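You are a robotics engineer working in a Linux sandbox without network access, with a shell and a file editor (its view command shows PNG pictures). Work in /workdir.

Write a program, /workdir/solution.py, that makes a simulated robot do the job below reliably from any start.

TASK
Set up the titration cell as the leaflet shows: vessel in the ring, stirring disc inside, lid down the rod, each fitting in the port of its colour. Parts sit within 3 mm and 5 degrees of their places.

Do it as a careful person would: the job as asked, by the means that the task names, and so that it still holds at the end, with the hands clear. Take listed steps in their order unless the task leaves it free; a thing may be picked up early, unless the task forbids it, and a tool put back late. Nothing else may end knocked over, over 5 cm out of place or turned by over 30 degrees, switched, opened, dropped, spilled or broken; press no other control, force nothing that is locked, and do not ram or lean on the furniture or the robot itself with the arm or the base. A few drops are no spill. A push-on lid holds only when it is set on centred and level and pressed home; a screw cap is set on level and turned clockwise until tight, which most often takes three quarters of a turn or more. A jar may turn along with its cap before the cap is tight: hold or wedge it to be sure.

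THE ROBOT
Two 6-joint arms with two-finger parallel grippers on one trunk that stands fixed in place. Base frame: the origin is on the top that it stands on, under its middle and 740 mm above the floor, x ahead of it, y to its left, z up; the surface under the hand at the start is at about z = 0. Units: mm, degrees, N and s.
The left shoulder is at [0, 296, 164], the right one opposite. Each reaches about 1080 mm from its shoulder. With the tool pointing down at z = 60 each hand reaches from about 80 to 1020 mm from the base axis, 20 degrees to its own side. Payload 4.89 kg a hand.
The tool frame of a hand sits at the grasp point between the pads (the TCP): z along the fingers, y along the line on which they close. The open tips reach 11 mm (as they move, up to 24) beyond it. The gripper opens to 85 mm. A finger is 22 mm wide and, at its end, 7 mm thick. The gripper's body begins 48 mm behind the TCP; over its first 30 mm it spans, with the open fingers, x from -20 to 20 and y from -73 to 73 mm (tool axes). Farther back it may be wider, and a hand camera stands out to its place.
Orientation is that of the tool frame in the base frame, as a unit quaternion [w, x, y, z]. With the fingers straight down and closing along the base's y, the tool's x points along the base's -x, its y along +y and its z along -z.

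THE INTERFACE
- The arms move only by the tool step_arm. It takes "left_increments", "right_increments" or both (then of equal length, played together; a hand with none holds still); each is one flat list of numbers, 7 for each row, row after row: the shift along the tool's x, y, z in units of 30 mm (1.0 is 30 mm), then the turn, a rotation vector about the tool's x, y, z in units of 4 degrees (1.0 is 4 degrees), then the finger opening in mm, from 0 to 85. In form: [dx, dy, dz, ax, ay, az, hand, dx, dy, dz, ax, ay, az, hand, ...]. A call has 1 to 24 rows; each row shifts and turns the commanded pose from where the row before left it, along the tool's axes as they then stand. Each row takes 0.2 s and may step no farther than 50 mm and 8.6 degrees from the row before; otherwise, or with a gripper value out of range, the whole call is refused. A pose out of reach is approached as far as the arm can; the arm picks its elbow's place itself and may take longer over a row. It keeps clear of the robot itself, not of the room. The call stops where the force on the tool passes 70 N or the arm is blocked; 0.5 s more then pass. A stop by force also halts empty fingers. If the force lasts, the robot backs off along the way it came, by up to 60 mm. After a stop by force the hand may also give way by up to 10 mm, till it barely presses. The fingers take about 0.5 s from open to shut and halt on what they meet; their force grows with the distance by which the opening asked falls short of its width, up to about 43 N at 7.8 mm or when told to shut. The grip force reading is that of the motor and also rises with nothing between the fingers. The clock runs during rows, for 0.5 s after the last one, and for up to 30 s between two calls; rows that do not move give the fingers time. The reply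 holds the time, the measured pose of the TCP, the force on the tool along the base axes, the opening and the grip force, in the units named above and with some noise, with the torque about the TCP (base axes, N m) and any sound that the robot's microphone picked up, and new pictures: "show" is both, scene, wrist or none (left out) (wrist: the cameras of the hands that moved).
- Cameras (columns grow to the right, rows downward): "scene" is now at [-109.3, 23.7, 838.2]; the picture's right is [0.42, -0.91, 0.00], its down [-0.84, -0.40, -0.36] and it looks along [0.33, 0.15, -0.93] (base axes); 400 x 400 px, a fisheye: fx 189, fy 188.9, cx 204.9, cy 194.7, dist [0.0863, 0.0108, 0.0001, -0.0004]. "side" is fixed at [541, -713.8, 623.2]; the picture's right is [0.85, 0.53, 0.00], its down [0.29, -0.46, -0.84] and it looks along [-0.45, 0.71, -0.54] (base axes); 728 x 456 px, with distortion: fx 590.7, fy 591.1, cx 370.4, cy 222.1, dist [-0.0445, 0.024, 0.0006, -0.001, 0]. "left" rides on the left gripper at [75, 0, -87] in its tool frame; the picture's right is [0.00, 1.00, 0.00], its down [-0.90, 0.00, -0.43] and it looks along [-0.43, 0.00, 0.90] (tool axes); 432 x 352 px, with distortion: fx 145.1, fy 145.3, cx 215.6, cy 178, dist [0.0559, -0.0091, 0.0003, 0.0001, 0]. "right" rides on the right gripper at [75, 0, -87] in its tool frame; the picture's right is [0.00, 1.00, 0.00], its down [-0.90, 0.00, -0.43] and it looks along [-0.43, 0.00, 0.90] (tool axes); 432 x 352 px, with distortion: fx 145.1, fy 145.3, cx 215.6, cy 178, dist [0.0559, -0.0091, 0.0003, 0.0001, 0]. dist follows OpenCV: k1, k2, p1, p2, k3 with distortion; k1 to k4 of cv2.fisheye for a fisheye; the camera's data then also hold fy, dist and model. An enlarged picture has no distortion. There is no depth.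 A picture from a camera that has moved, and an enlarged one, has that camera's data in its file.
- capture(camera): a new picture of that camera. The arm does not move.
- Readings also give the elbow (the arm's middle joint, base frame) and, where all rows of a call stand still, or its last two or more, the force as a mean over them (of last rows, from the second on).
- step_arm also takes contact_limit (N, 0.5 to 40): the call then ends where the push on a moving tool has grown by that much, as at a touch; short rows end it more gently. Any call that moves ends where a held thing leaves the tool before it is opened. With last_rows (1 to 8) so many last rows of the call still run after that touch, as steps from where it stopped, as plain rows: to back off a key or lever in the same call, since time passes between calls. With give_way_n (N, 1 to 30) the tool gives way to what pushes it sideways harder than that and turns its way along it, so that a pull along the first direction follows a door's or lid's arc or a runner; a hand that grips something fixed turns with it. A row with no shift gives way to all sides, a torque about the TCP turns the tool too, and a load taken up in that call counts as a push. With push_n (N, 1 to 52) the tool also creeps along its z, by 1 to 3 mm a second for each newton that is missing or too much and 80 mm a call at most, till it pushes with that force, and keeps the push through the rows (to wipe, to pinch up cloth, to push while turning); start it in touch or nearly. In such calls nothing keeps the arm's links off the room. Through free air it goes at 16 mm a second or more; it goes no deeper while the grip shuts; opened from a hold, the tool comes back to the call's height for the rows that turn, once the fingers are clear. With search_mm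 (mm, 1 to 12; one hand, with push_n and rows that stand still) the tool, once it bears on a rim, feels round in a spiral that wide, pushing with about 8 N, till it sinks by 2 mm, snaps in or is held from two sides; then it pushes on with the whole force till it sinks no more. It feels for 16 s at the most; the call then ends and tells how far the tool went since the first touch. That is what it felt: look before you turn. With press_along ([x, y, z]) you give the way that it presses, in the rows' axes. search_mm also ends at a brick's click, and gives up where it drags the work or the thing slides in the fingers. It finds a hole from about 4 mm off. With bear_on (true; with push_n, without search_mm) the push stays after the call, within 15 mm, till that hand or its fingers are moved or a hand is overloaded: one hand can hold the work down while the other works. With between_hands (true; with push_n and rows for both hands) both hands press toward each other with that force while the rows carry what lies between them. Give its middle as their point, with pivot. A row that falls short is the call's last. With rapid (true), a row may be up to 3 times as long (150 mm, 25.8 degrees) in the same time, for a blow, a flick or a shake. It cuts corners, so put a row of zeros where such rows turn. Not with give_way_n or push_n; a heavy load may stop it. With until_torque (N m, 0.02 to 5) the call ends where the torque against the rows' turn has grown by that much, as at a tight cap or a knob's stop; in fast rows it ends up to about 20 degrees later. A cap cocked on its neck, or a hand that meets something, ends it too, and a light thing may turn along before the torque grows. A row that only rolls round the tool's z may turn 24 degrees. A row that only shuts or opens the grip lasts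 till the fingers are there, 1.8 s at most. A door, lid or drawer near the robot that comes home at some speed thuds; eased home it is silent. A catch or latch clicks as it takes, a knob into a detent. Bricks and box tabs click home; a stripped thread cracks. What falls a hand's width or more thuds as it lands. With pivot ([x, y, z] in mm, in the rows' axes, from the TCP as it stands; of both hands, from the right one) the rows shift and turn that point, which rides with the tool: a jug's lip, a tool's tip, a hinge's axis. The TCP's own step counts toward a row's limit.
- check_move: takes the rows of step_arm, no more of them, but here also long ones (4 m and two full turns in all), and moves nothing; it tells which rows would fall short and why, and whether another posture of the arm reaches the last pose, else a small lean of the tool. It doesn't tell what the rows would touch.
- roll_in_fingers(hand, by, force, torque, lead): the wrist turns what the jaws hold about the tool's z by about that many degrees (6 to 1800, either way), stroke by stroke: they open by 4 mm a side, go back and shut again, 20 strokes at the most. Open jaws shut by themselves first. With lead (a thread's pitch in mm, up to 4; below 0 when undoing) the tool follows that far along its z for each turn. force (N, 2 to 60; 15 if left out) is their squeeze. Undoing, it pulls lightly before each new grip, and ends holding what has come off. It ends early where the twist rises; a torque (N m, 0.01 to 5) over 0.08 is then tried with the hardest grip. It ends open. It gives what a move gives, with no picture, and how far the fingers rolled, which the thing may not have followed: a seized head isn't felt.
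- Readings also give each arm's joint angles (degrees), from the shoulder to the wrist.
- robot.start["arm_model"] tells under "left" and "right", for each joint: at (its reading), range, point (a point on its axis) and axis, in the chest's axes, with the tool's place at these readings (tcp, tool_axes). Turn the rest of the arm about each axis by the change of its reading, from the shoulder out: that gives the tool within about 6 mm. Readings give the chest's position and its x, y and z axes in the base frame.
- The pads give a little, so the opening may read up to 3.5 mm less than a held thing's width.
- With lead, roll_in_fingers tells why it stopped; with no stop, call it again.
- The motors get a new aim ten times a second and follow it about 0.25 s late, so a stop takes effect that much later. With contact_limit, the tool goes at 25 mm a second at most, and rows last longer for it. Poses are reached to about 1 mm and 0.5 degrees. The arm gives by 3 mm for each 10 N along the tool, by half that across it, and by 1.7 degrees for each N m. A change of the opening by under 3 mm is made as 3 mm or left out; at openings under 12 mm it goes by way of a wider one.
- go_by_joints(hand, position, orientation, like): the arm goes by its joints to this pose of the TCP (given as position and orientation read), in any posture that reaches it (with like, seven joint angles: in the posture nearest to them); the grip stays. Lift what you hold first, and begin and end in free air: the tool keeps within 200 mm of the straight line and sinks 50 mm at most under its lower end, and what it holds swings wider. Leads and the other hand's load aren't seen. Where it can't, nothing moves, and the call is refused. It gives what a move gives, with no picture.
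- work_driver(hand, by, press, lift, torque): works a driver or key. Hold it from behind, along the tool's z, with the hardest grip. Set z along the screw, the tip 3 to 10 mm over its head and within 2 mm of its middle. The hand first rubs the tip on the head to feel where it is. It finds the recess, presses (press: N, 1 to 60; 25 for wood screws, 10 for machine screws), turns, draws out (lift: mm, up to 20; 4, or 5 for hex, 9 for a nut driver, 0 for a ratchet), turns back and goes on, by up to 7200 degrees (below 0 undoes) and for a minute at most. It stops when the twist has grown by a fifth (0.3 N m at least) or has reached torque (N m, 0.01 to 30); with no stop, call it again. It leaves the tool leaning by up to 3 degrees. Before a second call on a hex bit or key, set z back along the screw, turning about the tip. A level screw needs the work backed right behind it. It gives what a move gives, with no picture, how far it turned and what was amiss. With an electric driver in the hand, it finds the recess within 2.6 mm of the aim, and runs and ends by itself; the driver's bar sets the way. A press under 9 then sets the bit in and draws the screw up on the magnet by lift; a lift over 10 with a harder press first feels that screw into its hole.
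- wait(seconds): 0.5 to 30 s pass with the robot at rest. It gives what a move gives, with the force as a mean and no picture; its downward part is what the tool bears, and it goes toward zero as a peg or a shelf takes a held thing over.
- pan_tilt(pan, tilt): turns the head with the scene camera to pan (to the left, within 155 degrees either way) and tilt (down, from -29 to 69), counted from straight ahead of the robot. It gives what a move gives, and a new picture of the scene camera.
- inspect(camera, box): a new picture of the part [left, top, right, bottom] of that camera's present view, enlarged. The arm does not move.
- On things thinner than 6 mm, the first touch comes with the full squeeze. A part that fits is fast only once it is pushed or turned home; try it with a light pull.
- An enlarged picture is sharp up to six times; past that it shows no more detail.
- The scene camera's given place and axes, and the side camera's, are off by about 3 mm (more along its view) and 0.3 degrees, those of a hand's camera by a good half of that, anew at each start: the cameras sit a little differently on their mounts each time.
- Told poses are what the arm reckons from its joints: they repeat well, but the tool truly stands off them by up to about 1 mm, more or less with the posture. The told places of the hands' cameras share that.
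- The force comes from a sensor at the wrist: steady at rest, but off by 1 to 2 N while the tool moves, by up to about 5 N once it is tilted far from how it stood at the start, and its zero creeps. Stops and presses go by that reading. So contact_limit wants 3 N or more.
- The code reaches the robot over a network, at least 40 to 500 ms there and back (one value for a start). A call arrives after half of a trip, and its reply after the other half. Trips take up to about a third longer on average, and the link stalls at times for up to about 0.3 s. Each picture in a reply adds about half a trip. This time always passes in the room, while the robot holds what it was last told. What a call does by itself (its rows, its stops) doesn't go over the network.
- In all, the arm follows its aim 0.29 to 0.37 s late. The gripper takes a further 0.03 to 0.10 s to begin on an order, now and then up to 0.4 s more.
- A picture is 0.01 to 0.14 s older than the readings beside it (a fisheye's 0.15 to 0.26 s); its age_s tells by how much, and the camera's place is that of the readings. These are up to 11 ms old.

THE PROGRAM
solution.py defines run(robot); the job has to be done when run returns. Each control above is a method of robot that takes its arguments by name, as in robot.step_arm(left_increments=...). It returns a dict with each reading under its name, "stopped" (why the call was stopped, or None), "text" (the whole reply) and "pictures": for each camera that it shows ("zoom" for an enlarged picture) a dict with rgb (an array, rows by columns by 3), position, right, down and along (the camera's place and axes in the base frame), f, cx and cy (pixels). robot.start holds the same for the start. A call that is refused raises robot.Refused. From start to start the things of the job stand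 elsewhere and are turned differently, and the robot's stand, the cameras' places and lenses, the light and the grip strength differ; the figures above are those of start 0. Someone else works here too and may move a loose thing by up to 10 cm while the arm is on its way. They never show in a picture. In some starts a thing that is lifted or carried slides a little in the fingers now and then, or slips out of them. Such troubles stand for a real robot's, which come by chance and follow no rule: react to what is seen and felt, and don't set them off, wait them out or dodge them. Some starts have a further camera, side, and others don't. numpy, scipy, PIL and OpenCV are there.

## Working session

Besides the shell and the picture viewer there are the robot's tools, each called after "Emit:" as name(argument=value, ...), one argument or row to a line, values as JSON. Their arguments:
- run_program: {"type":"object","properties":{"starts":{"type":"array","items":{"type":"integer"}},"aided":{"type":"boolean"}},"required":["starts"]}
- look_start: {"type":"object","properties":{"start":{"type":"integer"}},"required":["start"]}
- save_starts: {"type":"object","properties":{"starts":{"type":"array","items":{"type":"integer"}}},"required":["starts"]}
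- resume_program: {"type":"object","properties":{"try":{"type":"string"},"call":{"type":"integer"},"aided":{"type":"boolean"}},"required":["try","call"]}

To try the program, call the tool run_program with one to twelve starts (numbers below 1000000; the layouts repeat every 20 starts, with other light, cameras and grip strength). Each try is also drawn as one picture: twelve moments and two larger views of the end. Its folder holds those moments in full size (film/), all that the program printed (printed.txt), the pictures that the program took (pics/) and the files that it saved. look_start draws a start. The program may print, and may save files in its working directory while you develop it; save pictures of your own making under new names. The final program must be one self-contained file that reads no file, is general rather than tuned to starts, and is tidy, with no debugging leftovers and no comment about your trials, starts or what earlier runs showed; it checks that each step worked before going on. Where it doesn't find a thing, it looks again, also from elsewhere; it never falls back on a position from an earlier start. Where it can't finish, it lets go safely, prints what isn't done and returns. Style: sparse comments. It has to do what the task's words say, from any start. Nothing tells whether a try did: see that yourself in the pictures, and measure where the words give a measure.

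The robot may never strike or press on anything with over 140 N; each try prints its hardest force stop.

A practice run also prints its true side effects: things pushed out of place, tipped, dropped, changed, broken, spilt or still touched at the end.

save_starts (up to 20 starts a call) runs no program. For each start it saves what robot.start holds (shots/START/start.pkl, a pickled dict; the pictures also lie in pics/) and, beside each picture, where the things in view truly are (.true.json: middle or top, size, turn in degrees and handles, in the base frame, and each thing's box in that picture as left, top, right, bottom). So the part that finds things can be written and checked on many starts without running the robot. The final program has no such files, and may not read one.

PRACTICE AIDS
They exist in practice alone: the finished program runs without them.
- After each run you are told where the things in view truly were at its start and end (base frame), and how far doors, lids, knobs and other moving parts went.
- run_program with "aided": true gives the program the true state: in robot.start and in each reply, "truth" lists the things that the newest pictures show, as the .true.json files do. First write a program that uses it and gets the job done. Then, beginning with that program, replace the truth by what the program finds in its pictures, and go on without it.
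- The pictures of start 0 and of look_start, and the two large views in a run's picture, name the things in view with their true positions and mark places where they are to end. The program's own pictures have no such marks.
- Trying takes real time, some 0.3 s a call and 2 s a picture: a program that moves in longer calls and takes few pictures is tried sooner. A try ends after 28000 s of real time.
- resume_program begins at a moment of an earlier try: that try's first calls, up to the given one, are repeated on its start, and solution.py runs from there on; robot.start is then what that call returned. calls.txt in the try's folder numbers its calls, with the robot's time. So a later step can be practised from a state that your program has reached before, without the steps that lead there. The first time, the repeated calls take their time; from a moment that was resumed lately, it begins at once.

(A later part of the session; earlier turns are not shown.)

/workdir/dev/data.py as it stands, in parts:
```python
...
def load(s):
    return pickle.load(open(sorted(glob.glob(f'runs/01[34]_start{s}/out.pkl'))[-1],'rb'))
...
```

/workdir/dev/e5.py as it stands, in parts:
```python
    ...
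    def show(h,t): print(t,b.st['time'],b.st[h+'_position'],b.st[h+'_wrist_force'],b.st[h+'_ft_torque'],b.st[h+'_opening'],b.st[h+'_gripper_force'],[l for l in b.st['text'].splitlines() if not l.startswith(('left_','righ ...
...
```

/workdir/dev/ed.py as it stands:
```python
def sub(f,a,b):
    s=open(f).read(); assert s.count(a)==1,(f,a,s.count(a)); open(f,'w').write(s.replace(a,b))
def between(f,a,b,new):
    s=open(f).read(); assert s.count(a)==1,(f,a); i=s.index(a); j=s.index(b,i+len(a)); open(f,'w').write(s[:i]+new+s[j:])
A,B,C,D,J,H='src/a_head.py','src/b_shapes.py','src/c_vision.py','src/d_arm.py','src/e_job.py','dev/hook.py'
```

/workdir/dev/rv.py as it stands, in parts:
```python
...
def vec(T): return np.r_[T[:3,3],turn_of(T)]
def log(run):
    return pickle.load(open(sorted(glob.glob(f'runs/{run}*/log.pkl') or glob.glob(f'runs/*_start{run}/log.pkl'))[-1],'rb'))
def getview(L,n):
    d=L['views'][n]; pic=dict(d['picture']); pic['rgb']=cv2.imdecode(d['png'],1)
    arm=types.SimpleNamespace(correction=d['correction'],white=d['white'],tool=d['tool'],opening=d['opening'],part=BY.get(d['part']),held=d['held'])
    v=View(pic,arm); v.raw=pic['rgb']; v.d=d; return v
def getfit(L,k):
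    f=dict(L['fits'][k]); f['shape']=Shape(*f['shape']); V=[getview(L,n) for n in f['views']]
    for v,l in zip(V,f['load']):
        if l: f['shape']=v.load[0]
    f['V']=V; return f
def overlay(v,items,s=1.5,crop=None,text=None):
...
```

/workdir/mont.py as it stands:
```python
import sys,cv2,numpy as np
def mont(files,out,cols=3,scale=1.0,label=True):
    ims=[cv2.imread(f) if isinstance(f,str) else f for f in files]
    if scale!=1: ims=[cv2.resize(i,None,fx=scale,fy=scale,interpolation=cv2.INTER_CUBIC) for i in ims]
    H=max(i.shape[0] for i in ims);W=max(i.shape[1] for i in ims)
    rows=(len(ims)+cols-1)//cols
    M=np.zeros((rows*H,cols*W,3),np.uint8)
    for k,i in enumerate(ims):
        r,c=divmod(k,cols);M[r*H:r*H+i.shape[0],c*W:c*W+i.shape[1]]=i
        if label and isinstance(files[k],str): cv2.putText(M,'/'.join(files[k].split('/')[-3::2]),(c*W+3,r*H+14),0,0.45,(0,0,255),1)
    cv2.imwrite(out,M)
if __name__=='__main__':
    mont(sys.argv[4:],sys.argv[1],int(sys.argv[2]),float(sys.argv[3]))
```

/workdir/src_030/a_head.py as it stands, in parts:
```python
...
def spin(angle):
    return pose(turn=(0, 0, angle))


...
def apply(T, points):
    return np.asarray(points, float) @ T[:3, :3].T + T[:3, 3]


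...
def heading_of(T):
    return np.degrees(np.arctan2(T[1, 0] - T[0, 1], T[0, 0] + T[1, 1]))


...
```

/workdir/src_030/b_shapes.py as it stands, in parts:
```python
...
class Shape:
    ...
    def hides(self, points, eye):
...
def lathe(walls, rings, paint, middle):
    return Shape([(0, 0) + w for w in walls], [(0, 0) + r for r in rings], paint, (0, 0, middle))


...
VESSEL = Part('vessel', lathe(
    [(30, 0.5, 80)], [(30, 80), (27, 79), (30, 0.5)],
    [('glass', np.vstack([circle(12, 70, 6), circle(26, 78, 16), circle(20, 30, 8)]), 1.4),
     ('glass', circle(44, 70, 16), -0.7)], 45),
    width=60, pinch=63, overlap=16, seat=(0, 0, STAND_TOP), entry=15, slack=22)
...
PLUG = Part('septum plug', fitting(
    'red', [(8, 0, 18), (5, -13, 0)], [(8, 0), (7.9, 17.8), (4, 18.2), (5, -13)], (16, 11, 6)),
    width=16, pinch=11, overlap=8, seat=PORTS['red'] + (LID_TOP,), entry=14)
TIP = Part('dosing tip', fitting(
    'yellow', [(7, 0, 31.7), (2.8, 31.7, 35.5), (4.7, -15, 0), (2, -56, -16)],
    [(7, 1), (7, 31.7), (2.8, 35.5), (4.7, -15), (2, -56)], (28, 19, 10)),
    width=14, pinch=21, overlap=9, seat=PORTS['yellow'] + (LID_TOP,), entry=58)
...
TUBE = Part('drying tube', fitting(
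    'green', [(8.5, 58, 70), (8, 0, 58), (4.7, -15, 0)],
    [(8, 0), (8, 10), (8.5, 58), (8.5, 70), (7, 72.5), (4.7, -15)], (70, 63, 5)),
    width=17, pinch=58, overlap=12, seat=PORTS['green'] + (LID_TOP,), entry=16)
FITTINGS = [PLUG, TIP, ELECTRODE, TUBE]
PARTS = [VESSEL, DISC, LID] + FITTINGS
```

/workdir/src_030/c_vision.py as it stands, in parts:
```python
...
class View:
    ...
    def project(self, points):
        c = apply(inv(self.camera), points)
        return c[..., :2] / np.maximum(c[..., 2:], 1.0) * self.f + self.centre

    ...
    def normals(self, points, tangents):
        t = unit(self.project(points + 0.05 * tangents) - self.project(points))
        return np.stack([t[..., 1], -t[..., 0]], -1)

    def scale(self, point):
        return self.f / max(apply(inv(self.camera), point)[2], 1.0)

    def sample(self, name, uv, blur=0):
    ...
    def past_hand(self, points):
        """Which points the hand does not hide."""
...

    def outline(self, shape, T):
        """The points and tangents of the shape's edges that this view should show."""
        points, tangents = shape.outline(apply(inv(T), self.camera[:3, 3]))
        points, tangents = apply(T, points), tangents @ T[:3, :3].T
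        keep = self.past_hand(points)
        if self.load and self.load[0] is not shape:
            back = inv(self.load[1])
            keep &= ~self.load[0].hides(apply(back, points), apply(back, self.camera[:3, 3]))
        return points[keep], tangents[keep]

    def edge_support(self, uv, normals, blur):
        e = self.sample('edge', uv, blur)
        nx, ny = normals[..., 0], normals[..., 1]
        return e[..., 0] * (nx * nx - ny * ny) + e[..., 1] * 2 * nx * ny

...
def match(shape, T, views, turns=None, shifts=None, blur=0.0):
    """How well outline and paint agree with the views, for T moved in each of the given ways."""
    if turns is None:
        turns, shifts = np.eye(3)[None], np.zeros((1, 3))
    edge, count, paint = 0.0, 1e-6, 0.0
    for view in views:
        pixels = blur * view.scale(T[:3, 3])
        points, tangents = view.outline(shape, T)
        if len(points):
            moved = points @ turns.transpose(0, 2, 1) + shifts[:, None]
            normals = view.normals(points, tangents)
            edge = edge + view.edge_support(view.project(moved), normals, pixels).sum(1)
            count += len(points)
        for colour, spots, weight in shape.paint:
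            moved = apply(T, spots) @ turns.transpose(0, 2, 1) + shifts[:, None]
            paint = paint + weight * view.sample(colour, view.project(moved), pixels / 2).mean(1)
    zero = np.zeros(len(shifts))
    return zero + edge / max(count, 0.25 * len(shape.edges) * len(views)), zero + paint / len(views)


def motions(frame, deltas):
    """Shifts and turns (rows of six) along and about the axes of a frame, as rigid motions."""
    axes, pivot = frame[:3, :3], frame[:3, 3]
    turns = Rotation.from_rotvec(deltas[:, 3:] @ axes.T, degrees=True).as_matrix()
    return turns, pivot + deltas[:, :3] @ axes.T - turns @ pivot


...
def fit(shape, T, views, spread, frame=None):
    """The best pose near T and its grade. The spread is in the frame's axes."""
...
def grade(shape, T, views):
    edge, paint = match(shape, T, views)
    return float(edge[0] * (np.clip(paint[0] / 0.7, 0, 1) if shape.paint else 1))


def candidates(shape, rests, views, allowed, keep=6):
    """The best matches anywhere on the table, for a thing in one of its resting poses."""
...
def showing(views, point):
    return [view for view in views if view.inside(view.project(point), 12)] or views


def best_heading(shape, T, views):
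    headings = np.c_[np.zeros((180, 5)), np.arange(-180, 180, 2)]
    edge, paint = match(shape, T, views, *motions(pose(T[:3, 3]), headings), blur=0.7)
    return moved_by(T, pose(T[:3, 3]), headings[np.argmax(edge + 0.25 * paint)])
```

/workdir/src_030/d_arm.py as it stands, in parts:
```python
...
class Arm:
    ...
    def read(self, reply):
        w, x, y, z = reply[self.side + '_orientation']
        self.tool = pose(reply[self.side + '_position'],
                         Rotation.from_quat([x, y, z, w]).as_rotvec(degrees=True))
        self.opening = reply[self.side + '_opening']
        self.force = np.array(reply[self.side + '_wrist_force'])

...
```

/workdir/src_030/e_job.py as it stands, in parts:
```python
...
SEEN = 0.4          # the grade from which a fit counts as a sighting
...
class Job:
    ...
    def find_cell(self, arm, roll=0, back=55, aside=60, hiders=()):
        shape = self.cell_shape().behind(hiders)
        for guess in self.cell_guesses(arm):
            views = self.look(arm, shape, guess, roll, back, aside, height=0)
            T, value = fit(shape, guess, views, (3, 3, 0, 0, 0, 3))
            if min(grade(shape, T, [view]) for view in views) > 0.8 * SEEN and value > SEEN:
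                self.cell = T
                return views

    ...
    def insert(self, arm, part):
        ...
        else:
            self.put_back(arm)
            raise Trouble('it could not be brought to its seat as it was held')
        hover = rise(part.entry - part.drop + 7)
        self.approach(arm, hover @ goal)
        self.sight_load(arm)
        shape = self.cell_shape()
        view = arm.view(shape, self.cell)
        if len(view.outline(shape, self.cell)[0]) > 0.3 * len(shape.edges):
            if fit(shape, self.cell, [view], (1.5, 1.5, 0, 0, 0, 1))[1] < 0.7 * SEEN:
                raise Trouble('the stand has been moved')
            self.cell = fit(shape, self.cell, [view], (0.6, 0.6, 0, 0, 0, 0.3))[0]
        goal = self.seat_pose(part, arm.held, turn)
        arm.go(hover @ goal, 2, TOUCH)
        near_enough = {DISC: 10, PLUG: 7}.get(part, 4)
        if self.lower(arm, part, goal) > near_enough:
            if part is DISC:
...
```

View /workdir/v/a.png

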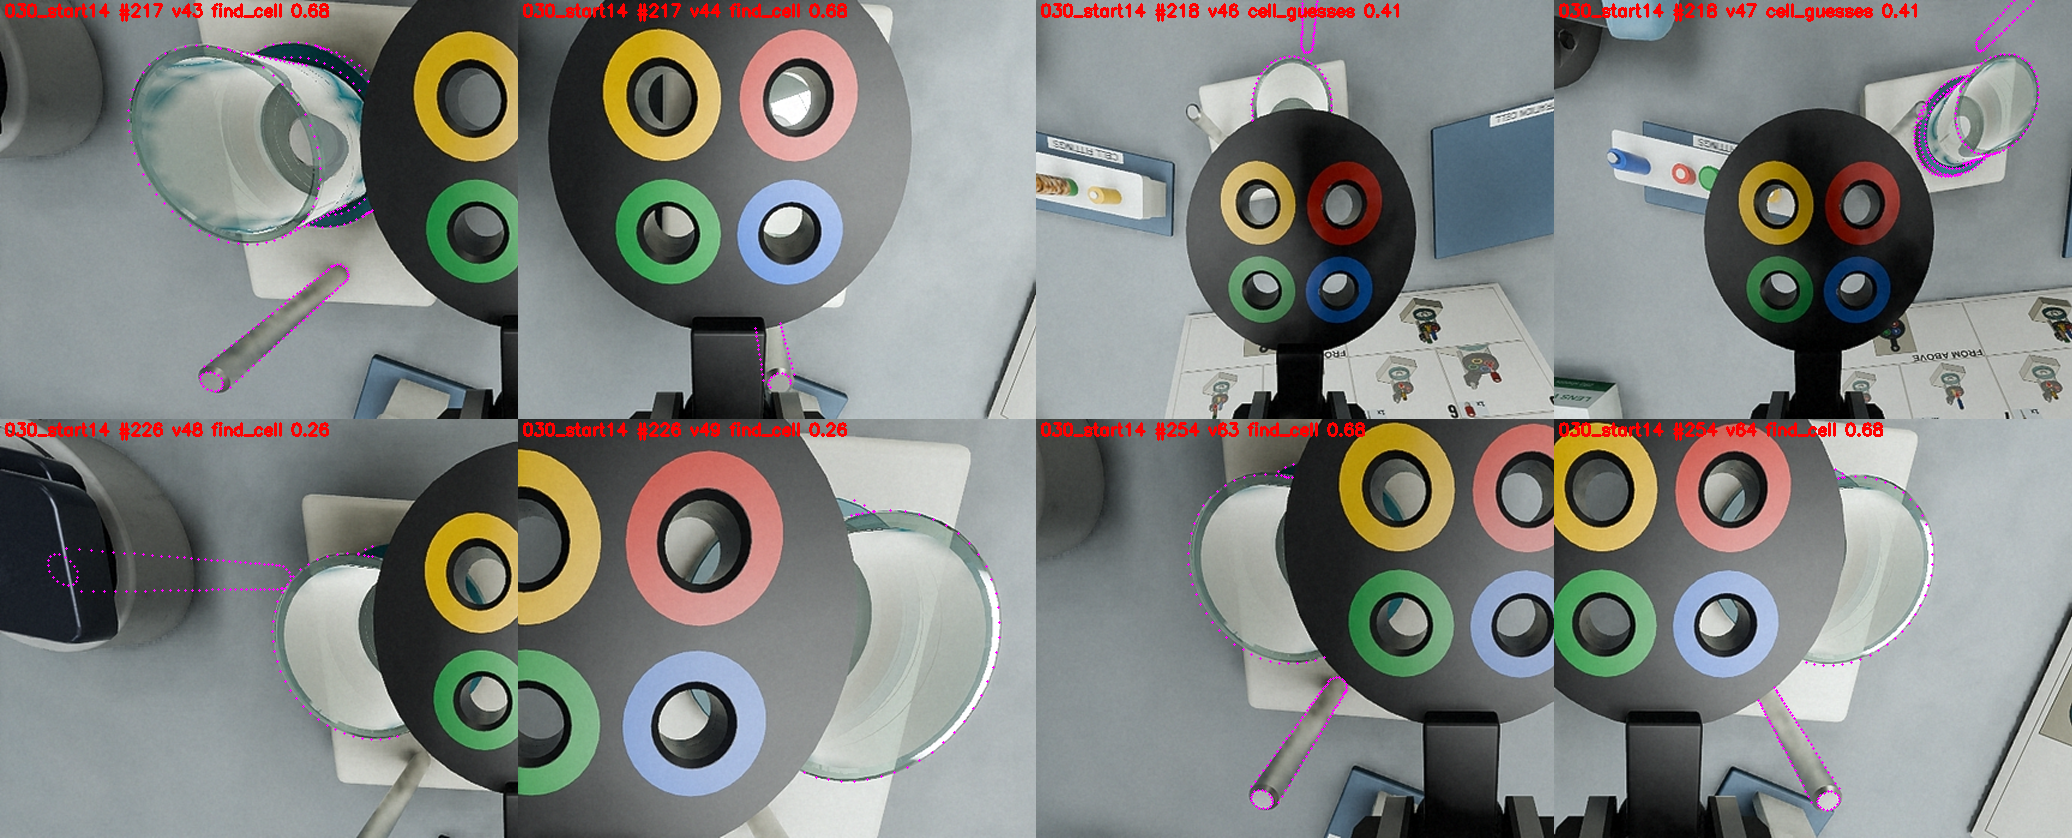

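```bash
cd /workdir && cat > /tmp/e.py <<'E'
exec(open('dev/ed.py').read())
between(C,'''    def outline(self, shape, T):
        """The points and tangents of the shape's edges that this view''','''    def edge_support''','''    def past_load(self, points):
        if not self.load:
            return np.ones(len(points), bool)
        shape, back = self.load[0], inv(self.load[1])
        return ~shape.hides(apply(back, points), apply(back, self.camera[:3, 3]))

    def outline(self, shape, T):
        """The points and tangents of the shape's edges that this view should show."""
        points, tangents = shape.outline(apply(inv(T), self.camera[:3, 3]))
        points, tangents = apply(T, points), tangents @ T[:3, :3].T
        keep = self.past_hand(points)
        if self.load and self.load[0] is not shape:
            keep &= self.past_load(points)
        return points[keep], tangents[keep]

    def shows(self, shape, T):
        return len(self.outline(shape, T)[0]) > 0.3 * len(shape.edges)

''')
between(C,'''    edge, count, paint = 0.0, 1e-6, 0.0''','''def motions''','''
    def pixels(view, points):
        return view.project(points @ turns.transpose(0, 2, 1) + shifts[:, None])

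    def mean(samples, full):
        samples = np.hstack([np.zeros((len(shifts), 0))] + samples)
        return samples.sum(1) / max(samples.shape[1], 0.25 * full * len(views))

    edges, paint = [], np.zeros(len(shifts))
    for view in views:
        points, tangents = view.outline(shape, T)
        if len(points):
            edges.append(view.edge_support(pixels(view, points), view.normals(points, tangents),
                                           blur * view.scale(T)))
    for colour, spots, weight in shape.paint:
        spots = apply(T, spots)
        shown = [(view, spots[view.past_load(spots)]) for view in views]
        paint += weight * mean([view.sample(colour, pixels(view, points), blur * view.scale(T) / 2)
                                for view, points in shown if len(points)], len(spots))
    return mean(edges, len(shape.edges)), paint


''')
sub(C,'''    def scale(self, point):
        return self.f / max(apply(inv(self.camera), point)[2], 1.0)''','''    def scale(self, T):
        return self.f / max(apply(inv(self.camera), T[:3, 3])[2], 1.0)''')
s=open(C).read(); i=s.index('def best_heading')
open(C,'w').write(s[:i]+'''def best_heading(shape, T, views):
    turned = [T @ spin(angle) for angle in range(0, 360, 2)]
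    return max(turned, key=lambda T: np.dot((1, 0.25), match(shape, T, views, blur=0.7))[0])


''')
sub(J,'''            if min(grade(shape, T, [view]) for view in views) > 0.8 * SEEN and value > SEEN:
                self.cell = T''','''            grades = [grade(shape, T, [view]) for view in views if view.shows(shape, T)]
            if value > SEEN and min(grades, default=value) > 0.8 * SEEN:
                self.cell = T''')
sub(J,'''        if len(view.outline(shape, self.cell)[0]) > 0.3 * len(shape.edges):''','''        if view.shows(shape, self.cell):''')
E
python /tmp/e.py && cat > /tmp/t.py <<'E'
exec(open('dev/rv.py').read().split("if __name__")[0])
import time
L=log('030_start14')
for k in (0,218,227,235,243):
    f=getfit(L,k); shape=f['shape']; views=f['V']
    if k==235: views=[getview(L,n) for n in range(54,58)]
    t=time.time()
    rests = [spin(a) for a in range(0, 360, 20)]
    found=[]
    for T in candidates(shape, rests, views, lambda places: 1, keep=4):
        seen = showing(views, apply(T, shape.middle))
        T = fit(shape, T, seen, (3, 3, 2, 0, 0, 8))[0]
        found.append(fit(shape, best_heading(shape, T, seen), seen, (1, 1, 2, 0, 0, 3)))
    print(k,[(T[:2,3].round(),round(heading_of(T)),round(g,2)) for T,g in found],round(time.time()-t,1))
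E
python /tmp/t.py; for r in 030_start0 030_start11 030_start14; do grep sight_load runs/$r/printed.txt | tail -6 | cut -c1-170; done
```

```text
0 [(array([184.,  -4.]), -172, 0.82), (array([184.,  -4.]), -172, 0.82), (array([125.,  31.]), -92, 0.04), (array([112.,  -5.]), -121, 0.02)] 5.5
218 [(array([182.,  -5.]), -172, 0.71), (array([182.,  -5.]), -172, 0.71), (array([228.,  55.]), 170, 0.06), (array([228.,  51.]), 161, 0.07)] 5.2
227 [(array([182.,  -5.]), -172, 0.54), (array([182.,  -5.]), -172, 0.54), (array([ 101., -257.]), -59, 0.11), (array([  88., -278.]), -86, 0.16)] 6.5
235 [(array([182.,  -5.]), -172, 0.66), (array([182.,  -5.]), -172, 0.66), (array([  51., -248.]), -87, 0.09), (array([ 148., -154.]), -39, 0.09)] 6.8
243 [(array([182.,  -5.]), -127, 0.21), (array([182.,  -5.]), -127, 0.21), (array([231.,  35.]), -114, 0.03), (array([184.,  99.]), -133, 0.03)] 7.5
[316   466]   fit#304 sight_load v[92] g0.50 at [ 263.7 -225.9  217.8] tilt 0.0 hd 0.0 moved [ 0.3  0.   0.1  0.  -0.   0. ]
[316   466]   fit#305 sight_load v[92] g0.49 at [ 263.6 -225.9  218.1] tilt 0.2 hd 0.0 moved [ 0.1  0.   0.4  0.  -0.2  0. ]
[316   466]   fit#306 sight_load v[92] g0.58 at [ 266.6 -225.2  211.6] tilt 1.4 hd 0.0 moved [ 4.8  0.  -6.1  0.   1.4  0. ]
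[324   476]   fit#308 sight_load v[95] g0.54 at [283.8 -60.6 161.6] tilt 0.3 hd 69.0 moved [ 0.4  0.   0.   0.  -0.1  0. ]
[324   476]   fit#309 sight_load v[95] g0.53 at [283.8 -60.7 161.9] tilt 0.5 hd 69.0 moved [ 0.2  0.   0.3  0.  -0.3  0. ]
[324   476]   fit#310 sight_load v[95] g0.60 at [284.1 -57.9 155.6] tilt 1.1 hd 69.0 moved [ 4.6  0.  -6.   0.   1.3  0. ]
[314   494]   fit#298 sight_load v[92] g0.59 at [ 215.4 -263.2  217.6] tilt 0.7 hd 0.9 moved [-0.   0.  -0.1  0.  -0.   0. ]
[314   494]   fit#299 sight_load v[92] g0.59 at [ 215.4 -263.2  217.5] tilt 0.7 hd 0.9 moved [ 0.   0.  -0.2  0.  -0.   0. ]
[314   494]   fit#300 sight_load v[92] g0.61 at [ 215.8 -263.1  216.5] tilt 0.7 hd 0.9 moved [ 0.8  0.  -1.2  0.   0.3  0. ]
[322   504]   fit#302 sight_load v[95] g0.49 at [215.7  -6.9 161.3] tilt 0.1 hd -33.1 moved [-0.1  0.  -0.2  0.   0.  -0. ]
[322   504]   fit#303 sight_load v[95] g0.49 at [215.7  -6.9 161. ] tilt 0.1 hd -33.1 moved [ 0.1  0.  -0.4  0.   0.2  0. ]
[322   504]   fit#304 sight_load v[95] g0.53 at [216.3  -7.3 159.6] tilt 0.5 hd -33.1 moved [ 1.2  0.  -1.9  0.   0.6  0. ]
[354   519]   fit#335 sight_load v[112] g0.49 at [ 229.7 -221.6  217.1] tilt 0.1 hd -0.0 moved [-0.1 -0.  -0.4 -0.  -0.1 -0. ]
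[354   519]   fit#336 sight_load v[112] g0.50 at [ 230.  -221.6  216.8] tilt 0.1 hd -0.0 moved [ 0.2 -0.  -0.8 -0.  -0.1 -0. ]
[354   519]   fit#337 sight_load v[112] g0.59 at [ 231.5 -221.2  213.2] tilt 0.9 hd -0.0 moved [ 2.8 -0.  -4.3 -0.   0.9 -0. ]
[362   529]   fit#339 sight_load v[115] g0.48 at [172.1 -19.2 160.6] tilt 0.3 hd -7.7 moved [-0.2 -0.  -0.5 -0.  -0.1  0. ]
[362   529]   fit#340 sight_load v[115] g0.50 at [172.4 -19.1 160.1] tilt 0.2 hd -7.7 moved [ 0.2 -0.  -1.1 -0.  -0.  -0. ]
[362   529]   fit#341 sight_load v[115] g0.59 at [174.  -18.9 156.7] tilt 0.9 hd -7.7 moved [ 2.7 -0.  -4.4 -0.   0.9 -0. ]
```

```bash
cd /workdir && cat > /tmp/t.py <<'E'
exec(open('dev/rv.py').read().split("if __name__")[0])
ims=[]
for run,ks in (('030_start0',(308,310)),('030_start14',(339,341))):
    L=log(run)
    for k in ks:
        f=getfit(L,k); ims.append(overlay(f['V'][0],[(f['shape'],f['T'])],2.2,text=f"{k} {f['g']:.2f}")[:, 200:750])
mont(ims,'v/a.png',4)
E
python /tmp/t.py
```

```text
(no output)
```

View /workdir/v/a.png

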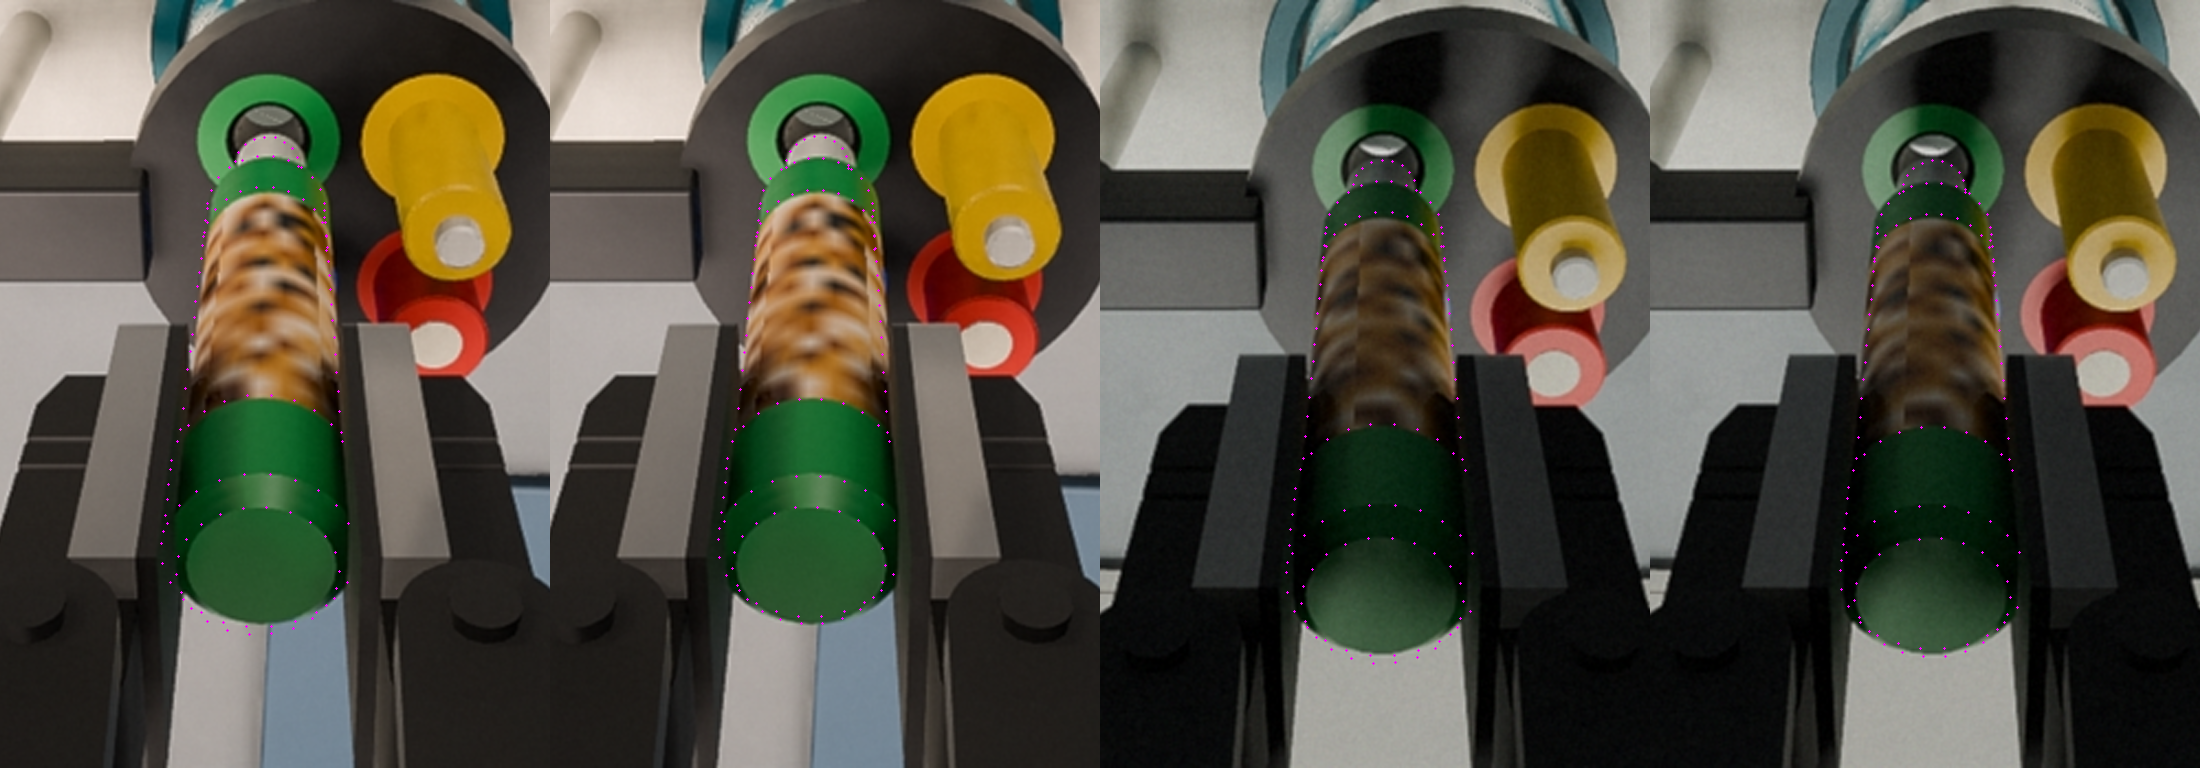

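```bash
cd /workdir && cat > /tmp/t.py <<'E'
exec(open('dev/rv.py').read().split("if __name__")[0])
import glob
data={p.name:[] for p in FITTINGS}
for d in sorted(glob.glob('runs/0[23]*/log.pkl')):
    run=d.split('/')[1]
    L=pickle.load(open(d,'rb'))
    seen=set()
    for k,f in enumerate(L['fits']):
        if f['who']=='sight_load' and f['views'][0] not in seen:
            seen.add(f['views'][0]); nm=L['views'][f['views'][0]]['part']
            if nm in data:
                v=getview(L,f['views'][0]); v.load=None
                data[nm].append((run,v,f['T0'],f['frame']))
print({k:len(v) for k,v in data.items()})
def tube(p):
    rc,rt,zt,zc,zb,rb,zr,rs,zs=p
    return lathe([(rc,zb,zc),(rb,0,zb),(rs,zs,0)],[(rb,0),(rb,zr),(rc,zb),(rc,zc),(rt,zt),(rs,zs)],[],35)
p=np.array([8.5,7,72.5,70,58,8,10,4.7,-15.])
D=data['drying tube'][-16:]
Ts=[d[2] for d in D]
for it in range(3):
    s=tube(p)
    Ts=[fit(s,d[2],[d[1]],(0.4,0.3,0.4,0,0.3,0),d[3])[0] for d in D]
    def score(p):
        s=tube(p); return np.mean([match(s,T,[d[1]],blur=0.1)[0][0] for T,d in zip(Ts,D)])
    for rep in range(2):
        for i in range(len(p)):
            c=[p+np.eye(len(p))[i]*dx for dx in np.arange(-0.8,0.81,0.1)]
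            p=max(c,key=score)
    print(p,score(p))
s=tube(p)
for d in D:
    a=fit(s,d[2],[d[1]],(0.4,0,0.4,0,0.3,0),d[3]); b=fit(s,d[2],[d[1]],(3,0,4,0,6,0),d[3])
    print(d[0],round(a[1],2),round(b[1],2),vec(inv(d[3])@b[0]@inv(d[2])@d[3]))
E
python /tmp/t.py
```

```text
{'septum plug': 16, 'dosing tip': 14, 'platinum electrode': 14, 'drying tube': 14}
[  8.2   6.5  71.9  69.7  57.9   8.   11.5   5.2 -14.1] 0.6458887017962696
[  8.3   6.4  71.7  69.5  58.1   8.   11.4   5.2 -14.1] 0.6690054856534131
[  8.3   6.5  71.5  69.4  57.9   8.   11.3   5.2 -14.1] 0.6658022605648094
022_start18 0.52 0.52 [-0.91 -0.    0.71 -0.   -0.26  0.  ]
022_start18 0.67 0.67 [-1.18  0.    0.03 -0.    0.09 -0.  ]
022_start2 0.64 0.63 [-0.51 -0.    1.26 -0.   -0.04  0.  ]
022_start2 0.54 0.53 [-0.59 -0.    1.02 -0.   -0.03  0.  ]
025_start1 0.6 0.51 [ -8.84  -0.    -1.22   0.   -14.34   0.  ]
025_start1 0.6 0.6 [-0.23 -0.    0.52 -0.   -0.02 -0.  ]
025_start9 0.57 0.58 [-1.   -0.    1.41 -0.   -0.14  0.  ]
025_start9 0.65 0.66 [-0.34  0.   -2.24  0.   -0.29 -0.  ]
030_start0 0.61 0.61 [0.55 0.   0.22 0.   0.11 0.  ]
030_start0 0.67 0.68 [ 1.03  0.   -0.51  0.    0.14  0.  ]
030_start11 0.59 0.62 [-1.23  0.    2.05  0.   -0.5  -0.  ]
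030_start11 0.54 0.55 [-0.66  0.    1.03  0.   -0.08 -0.  ]
030_start14 0.59 0.58 [-0.64 -0.    0.65 -0.   -0.16  0.  ]
030_start14 0.6 0.59 [-0.51 -0.    0.3  -0.   -0.21  0.  ]
```

```bash
cd /workdir && cat > /tmp/e.py <<'E'
exec(open('dev/ed.py').read())
sub(B,'''[(8.5, 58, 70), (8, 0, 58), (4.7, -15, 0)],
    [(8, 0), (8, 10), (8.5, 58), (8.5, 70), (7, 72.5), (4.7, -15)], (70, 63, 5)),''','''[(8.3, 58, 69.5), (8, 0, 58), (5, -14.5, 0)],
    [(8, 0), (8, 11.3), (8.3, 58), (8.3, 69.5), (6.5, 71.6), (5, -14.5)], (70, 63, 5)),''')
E
python /tmp/e.py; cat > /tmp/t.py <<'E'
exec(open('dev/rv.py').read().split("if __name__")[0])
import glob
data={p.name:[] for p in PARTS}
for d in sorted(glob.glob('runs/0[23]*/log.pkl')):
    run=d.split('/')[1]
    L=pickle.load(open(d,'rb'))
    seen=set()
    for k,f in enumerate(L['fits']):
        if f['who']=='sight_load' and f['views'][0] not in seen:
            seen.add(f['views'][0]); nm=L['views'][f['views'][0]]['part']
            if nm in data:
                v=getview(L,f['views'][0]); v.load=None
                data[nm].append((run,v,f['T0'],f['frame']))
for part in FITTINGS+[VESSEL]:
    print(part.name); s=part.shaded
    for d in data[part.name][-14:]:
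        a=fit(s,d[2],[d[1]],(0.4,0,0.4,0,0.3,0),d[3]); b=fit(s,d[2],[d[1]],(3,0,4,0,6,0),d[3])
        print('  ',d[0],round(a[1],2),round(b[1],2),vec(inv(d[3])@b[0]@inv(d[2])@d[3])[[0,2,4]])
E
python /tmp/t.py
```

```text
septum plug
   022_start18 0.63 0.63 [ 1.13 -2.24 -0.1 ]
   022_start18 0.64 0.69 [ 1.88 -2.73  1.37]
   022_start2 0.61 0.7 [ 2.42 -3.53  1.7 ]
   022_start2 0.57 0.57 [ 0.99 -1.72  1.2 ]
   025_start1 0.67 0.76 [ 2.08 -2.72  1.48]
   025_start1 0.63 0.72 [ 2.2  -2.84  1.61]
   025_start9 0.7 0.76 [ 1.41 -2.21  1.37]
   025_start9 0.75 0.79 [ 1.33 -2.23  1.49]
   030_start0 0.68 0.75 [ 2.68 -3.67  1.5 ]
   030_start0 0.64 0.65 [ 2.8  -3.3   1.41]
   030_start11 0.8 0.79 [ 0.94 -2.46  0.41]
   030_start11 0.67 0.71 [-2.56  3.12  4.79]
   030_start14 0.66 0.67 [ 2.17 -3.2   1.61]
   030_start14 0.66 0.72 [ 2.45 -3.04  1.65]
dosing tip
   022_start18 0.44 0.48 [-0.08 -2.57  0.5 ]
   022_start18 0.61 0.64 [-0.67 -1.29 -0.2 ]
   022_start2 0.51 0.54 [ 0.51 -3.1   0.81]
   022_start2 0.53 0.54 [ 1.65 -4.1   2.5 ]
   025_start1 0.56 0.59 [ 2.36 -3.    3.41]
   025_start1 0.53 0.55 [ 1.75 -1.88  1.47]
   025_start9 0.62 0.68 [ 1.06 -1.    2.58]
   025_start9 0.66 0.64 [ 1.18 -0.82  0.9 ]
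   030_start0 0.63 0.63 [ 0.27 -0.58  0.46]
   030_start0 0.66 0.67 [ 1.35 -1.83  2.75]
   030_start11 0.69 0.68 [ 1.52 -2.19  0.73]
   030_start11 0.66 0.69 [ 2.12 -2.5   3.05]
   030_start14 0.64 0.64 [-0.15  0.79  0.21]
   030_start14 0.63 0.7 [ 2.36 -2.48  3.68]
platinum electrode
   022_start18 0.63 0.63 [-0.18  0.81 -0.27]
   022_start18 0.63 0.68 [ 0.26 -2.91 -0.28]
   022_start2 0.67 0.69 [ 1.83 -1.94  0.32]
   022_start2 0.67 0.69 [ 1.45 -1.02 -0.22]
   025_start1 0.75 0.74 [ 0.32  0.25 -0.07]
   025_start1 0.73 0.73 [ 0.48 -0.89 -0.22]
   025_start9 0.63 0.66 [0.73 0.56 0.15]
   025_start9 0.62 0.66 [ 2.78 -2.88  1.39]
   030_start0 0.77 0.78 [ 2.53 -2.29  0.39]
   030_start0 0.7 0.73 [ 3.2  -3.81  1.55]
   030_start11 0.72 0.74 [ 0.75 -2.34  0.17]
   030_start11 0.63 0.61 [ 0.59 -1.44  2.19]
   030_start14 0.65 0.67 [ 1.58 -2.41  0.58]
   030_start14 0.67 0.67 [-0.29  0.47 -0.18]
drying tube
   022_start18 0.52 0.53 [-0.88  0.58 -0.28]
   022_start18 0.66 0.66 [-1.14 -0.11  0.07]
   022_start2 0.64 0.63 [-0.49  1.15 -0.07]
   022_start2 0.55 0.53 [ 0.53  0.48 -5.8 ]
   025_start1 0.6 0.46 [-2.25 -9.91 -6.57]
   025_start1 0.6 0.6 [-0.19  0.39 -0.06]
   025_start9 0.57 0.58 [-1.    1.33 -0.17]
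   025_start9 0.64 0.65 [-0.33 -2.35 -0.32]
   030_start0 0.61 0.61 [0.59 0.08 0.08]
   030_start0 0.66 0.68 [ 1.08 -0.66  0.12]
   030_start11 0.6 0.62 [-1.16  1.87 -0.47]
   030_start11 0.54 0.55 [-0.57  0.83 -0.07]
   030_start14 0.59 0.58 [-0.63  0.54 -0.22]
   030_start14 0.6 0.59 [-0.49  0.18 -0.25]
vessel
   025_start9 0.67 0.66 [ 0.95 -4.02  0.46]
   025_start9 0.81 0.81 [-0.22 -0.27 -0.17]
   027_start0 0.65 0.74 [ 0.23 -3.13 -0.17]
   027_start0 0.69 0.8 [ 1.47 -1.32 -0.3 ]
   027_start11 0.71 0.73 [-1.23  0.63 -1.25]
   027_start11 0.77 0.8 [-0.83  0.62 -1.53]
   027_start14 0.7 0.7 [ 0.16 -3.08 -0.07]
   027_start14 0.67 0.7 [ 0.63 -3.95 -0.4 ]
   030_start0 0.71 0.75 [ 0.13 -1.4  -1.05]
   030_start0 0.69 0.76 [ 1.68 -1.63 -0.29]
   030_start11 0.8 0.83 [-1.25  0.9  -1.37]
   030_start11 0.73 0.78 [-0.26 -1.14 -1.39]
   030_start14 0.79 0.75 [-0.17 -0.9  -0.4 ]
   030_start14 0.71 0.74 [ 0.17 -1.97 -0.69]
```

```bash
cd /workdir && cat > /tmp/t.py <<'E'
exec(open('dev/rv.py').read().split("if __name__")[0])
import glob
data={p.name:[] for p in FITTINGS}
for d in sorted(glob.glob('runs/0[23]*/log.pkl')):
    run=d.split('/')[1]
    L=pickle.load(open(d,'rb'))
    seen=set()
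    for k,f in enumerate(L['fits']):
        if f['who']=='sight_load' and f['views'][0] not in seen:
            seen.add(f['views'][0]); nm=L['views'][f['views'][0]]['part']
            if nm in data:
                v=getview(L,f['views'][0]); v.load=None
                data[nm].append((run,v,f['T0'],f['frame']))
def plug(p):
    r,rt,zt,rs,zs,rb,zb=p
    return lathe([(r,0,zt-.2),(rb,zb,0)],[(r,0),(rt,zt),(rs,zs),(rb,zb)],[],9)
def tip(p):
    r,zt,rn,zn,rs,zs,rb,zb,z0=p
    return lathe([(r,z0,zt),(rn,zt,zn),(rs,zs,z0),(rb,zb,zs-1)],[(r,z0),(r,zt),(rn,zn),(rs,zs),(rb,zb)],[],15)
ims=[]
for mk,p,nm in ((plug,np.array([8,7.9,17.8,4,18.2,5,-13.]),'septum plug'),(tip,np.array([7,31.7,2.8,35.5,4.7,-15,2,-56,1.]),'dosing tip')):
  D=data[nm][-14:]
  for it in range(3):
    s=mk(p)
    Ts=[fit(s,d[2],[d[1]],(0.4,0.3,0.4,0,0.3,0),d[3])[0] for d in D]
    def score(p):
        s=mk(p); return np.mean([match(s,T,[d[1]],blur=0.1)[0][0] for T,d in zip(Ts,D)])
    if it==0: print(score(p))
    for rep in range(2):
        for i in range(len(p)):
            c=[p+np.eye(len(p))[i]*dx for dx in np.arange(-0.8,0.81,0.1)]
            p=max(c,key=score)
    print(p,score(p))
  s=mk(p)
  for d in D:
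    a=fit(s,d[2],[d[1]],(0.4,0,0.4,0,0.3,0),d[3]); b=fit(s,d[2],[d[1]],(3,0,4,0,6,0),d[3])
    print(d[0],round(a[1],2),round(b[1],2),vec(inv(d[3])@b[0]@inv(d[2])@d[3])[[0,2,4]])
  for T,d in list(zip(Ts,D))[-5::3]: ims.append(overlay(d[1],[(s,T)],2.2)[:,200:750])
mont(ims,'v/a.png',4)
E
python /tmp/t.py
```

```text
0.6690658795640677
[  7.8   7.4  17.8   4.1  18.1   5.  -13. ] 0.761862626553068
[  7.7   7.4  17.8   4.1  18.    4.9 -13.1] 0.7762764649982016
[  7.7   7.4  17.8   4.1  18.    4.9 -12.8] 0.7761301276851851
022_start18 0.67 0.67 [-1.01  0.78 -0.51]
022_start18 0.78 0.76 [-0.67  0.66  0.03]
022_start2 0.74 0.74 [-0.15  0.04  0.47]
022_start2 0.61 0.59 [-1.81  2.1  -0.13]
025_start1 0.78 0.8 [-0.55  0.98  0.21]
025_start1 0.74 0.75 [-0.48  0.91  0.29]
025_start9 0.75 0.78 [-0.81  0.85  0.43]
025_start9 0.82 0.83 [-1.04  1.    0.35]
030_start0 0.77 0.77 [ 0.09 -0.23 -0.33]
030_start0 0.65 0.66 [ 0.51 -0.23  0.07]
030_start11 0.81 0.81 [-0.61  0.86  0.21]
030_start11 0.75 0.75 [-0.27  0.29  0.25]
030_start14 0.72 0.74 [-0.38  0.15 -0.03]
030_start14 0.73 0.72 [ 0.38 -0.21  1.03]
0.6207855743464928
[  6.9  31.4   2.9  35.4   5.1 -15.9   1.9 -56.6   0.7] 0.6889972266946988
[  6.9  31.3   3.   35.3   5.1 -16.    1.9 -56.8   0.7] 0.692996557886582
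[  6.9  31.2   3.   35.3   5.1 -16.    1.9 -56.9   0.7] 0.6901215753296244
022_start18 0.46 0.5 [-0.98 -0.97 -0.16]
022_start18 0.67 0.67 [-1.06 -0.41 -0.4 ]
022_start2 0.63 0.64 [-0.55 -1.13  0.49]
022_start2 0.56 0.52 [ 0.91 -2.64  1.98]
025_start1 0.63 0.62 [-0.9   1.5   0.04]
025_start1 0.59 0.58 [-0.28  0.69  0.32]
025_start9 0.67 0.65 [0.46 0.24 1.84]
025_start9 0.69 0.61 [ 0.93 -0.04  1.82]
030_start0 0.63 0.63 [-0.58  0.92  0.04]
030_start0 0.69 0.7 [-0.14  0.58  0.39]
030_start11 0.73 0.72 [-0.13  0.6   0.16]
030_start11 0.74 0.69 [ 1.67 -1.27  2.33]
030_start14 0.74 0.74 [0.22 0.48 0.34]
030_start14 0.67 0.61 [ 2.02 -1.5   2.65]
```

View /workdir/v/a.png

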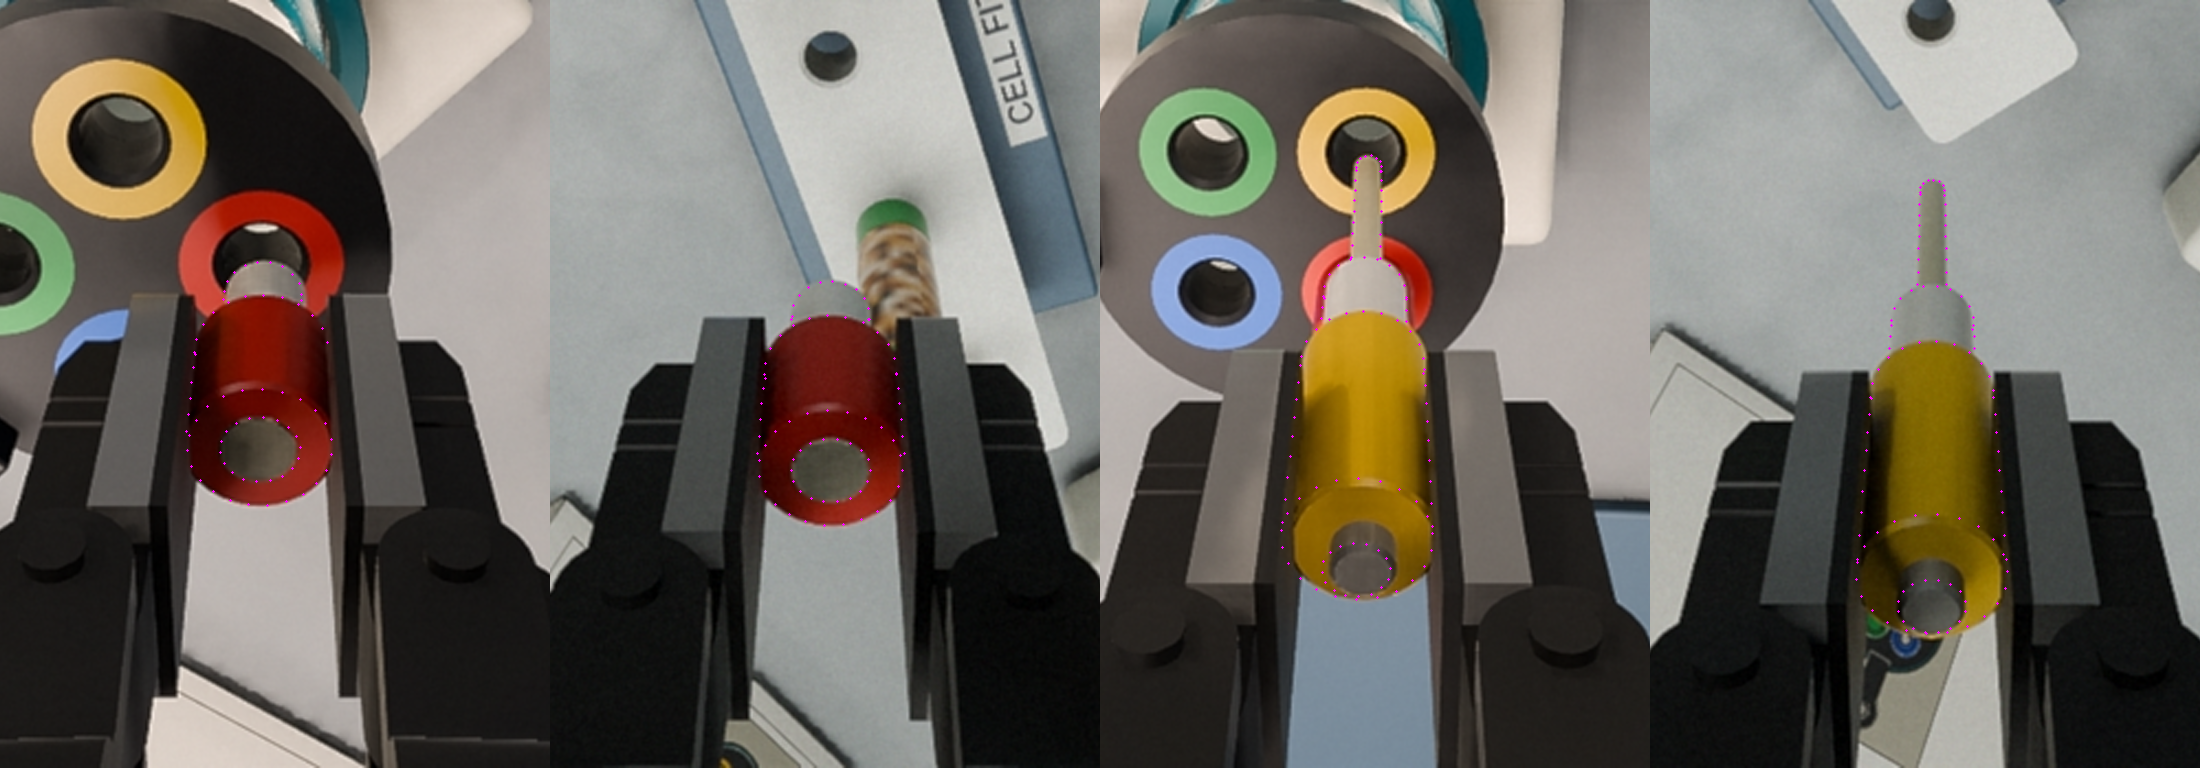

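```bash
cd /workdir && cat > /tmp/e.py <<'E'
exec(open('dev/ed.py').read())
sub(B,'''    'red', [(8, 0, 18), (5, -13, 0)], [(8, 0), (7.9, 17.8), (4, 18.2), (5, -13)], (16, 11, 6)),''',
'''    'red', [(7.8, 0, 17.8), (5, -13, 0)],
    [(7.8, 0), (7.5, 17.8), (4.1, 18.1), (5, -13)], (16, 11, 6)),''')
sub(B,'''[(7, 0, 31.7), (2.8, 31.7, 35.5), (4.7, -15, 0), (2, -56, -16)],
    [(7, 1), (7, 31.7), (2.8, 35.5), (4.7, -15), (2, -56)], (28, 19, 10)),''','''[(6.9, 0, 31.5), (2.9, 31.5, 35.4), (5, -16, 0), (1.9, -56.5, -17)],
    [(6.9, 0.7), (6.9, 31.5), (2.9, 35.4), (5, -16), (1.9, -56.5)], (28, 19, 10)),''')
E
python /tmp/e.py; awk 'length>100 {print FILENAME":"FNR": "$0}' src/*.py
```

```text
src/b_shapes.py:74:     """Boxes (low corner, high corner) around the hand in its tool frame: pads first, camera last."""
src/c_vision.py:115:         return offset, np.clip(trust, 0, 1) ** 2 * (merit[k, i] > 0) * self.inside(uv, 2 * reach + 2)
src/c_vision.py:195:             J = np.c_[along, np.radians(np.cross(arm, along)), -pull, -np.radians(np.cross(c, pull))]
src/d_arm.py:141:                 self.aim = goal @ pose(0.3 * miss[:3, 3], 0.3 * turn_of(miss)) if arrived else self.tool
src/d_arm.py:185:         return min(low, apply(T @ self.held, self.part.shape.skin)[:, 2].min()) if self.part else low
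src/e_job.py:290:         views = self.find_cell(arm, np.clip(arm.roll_at(arm.aim), -120, 120), back, aside, own.walls)
src/e_job.py:318:         cramp = np.interp(wrist_height, (272, 317, 442), (252, 228, 195)) - norm(arm.wrist_offset(tool))
src/e_job.py:335:             room = min(clearance(rise(up) @ tool, part.width + part.slack, points) for up in (0, 20))
```

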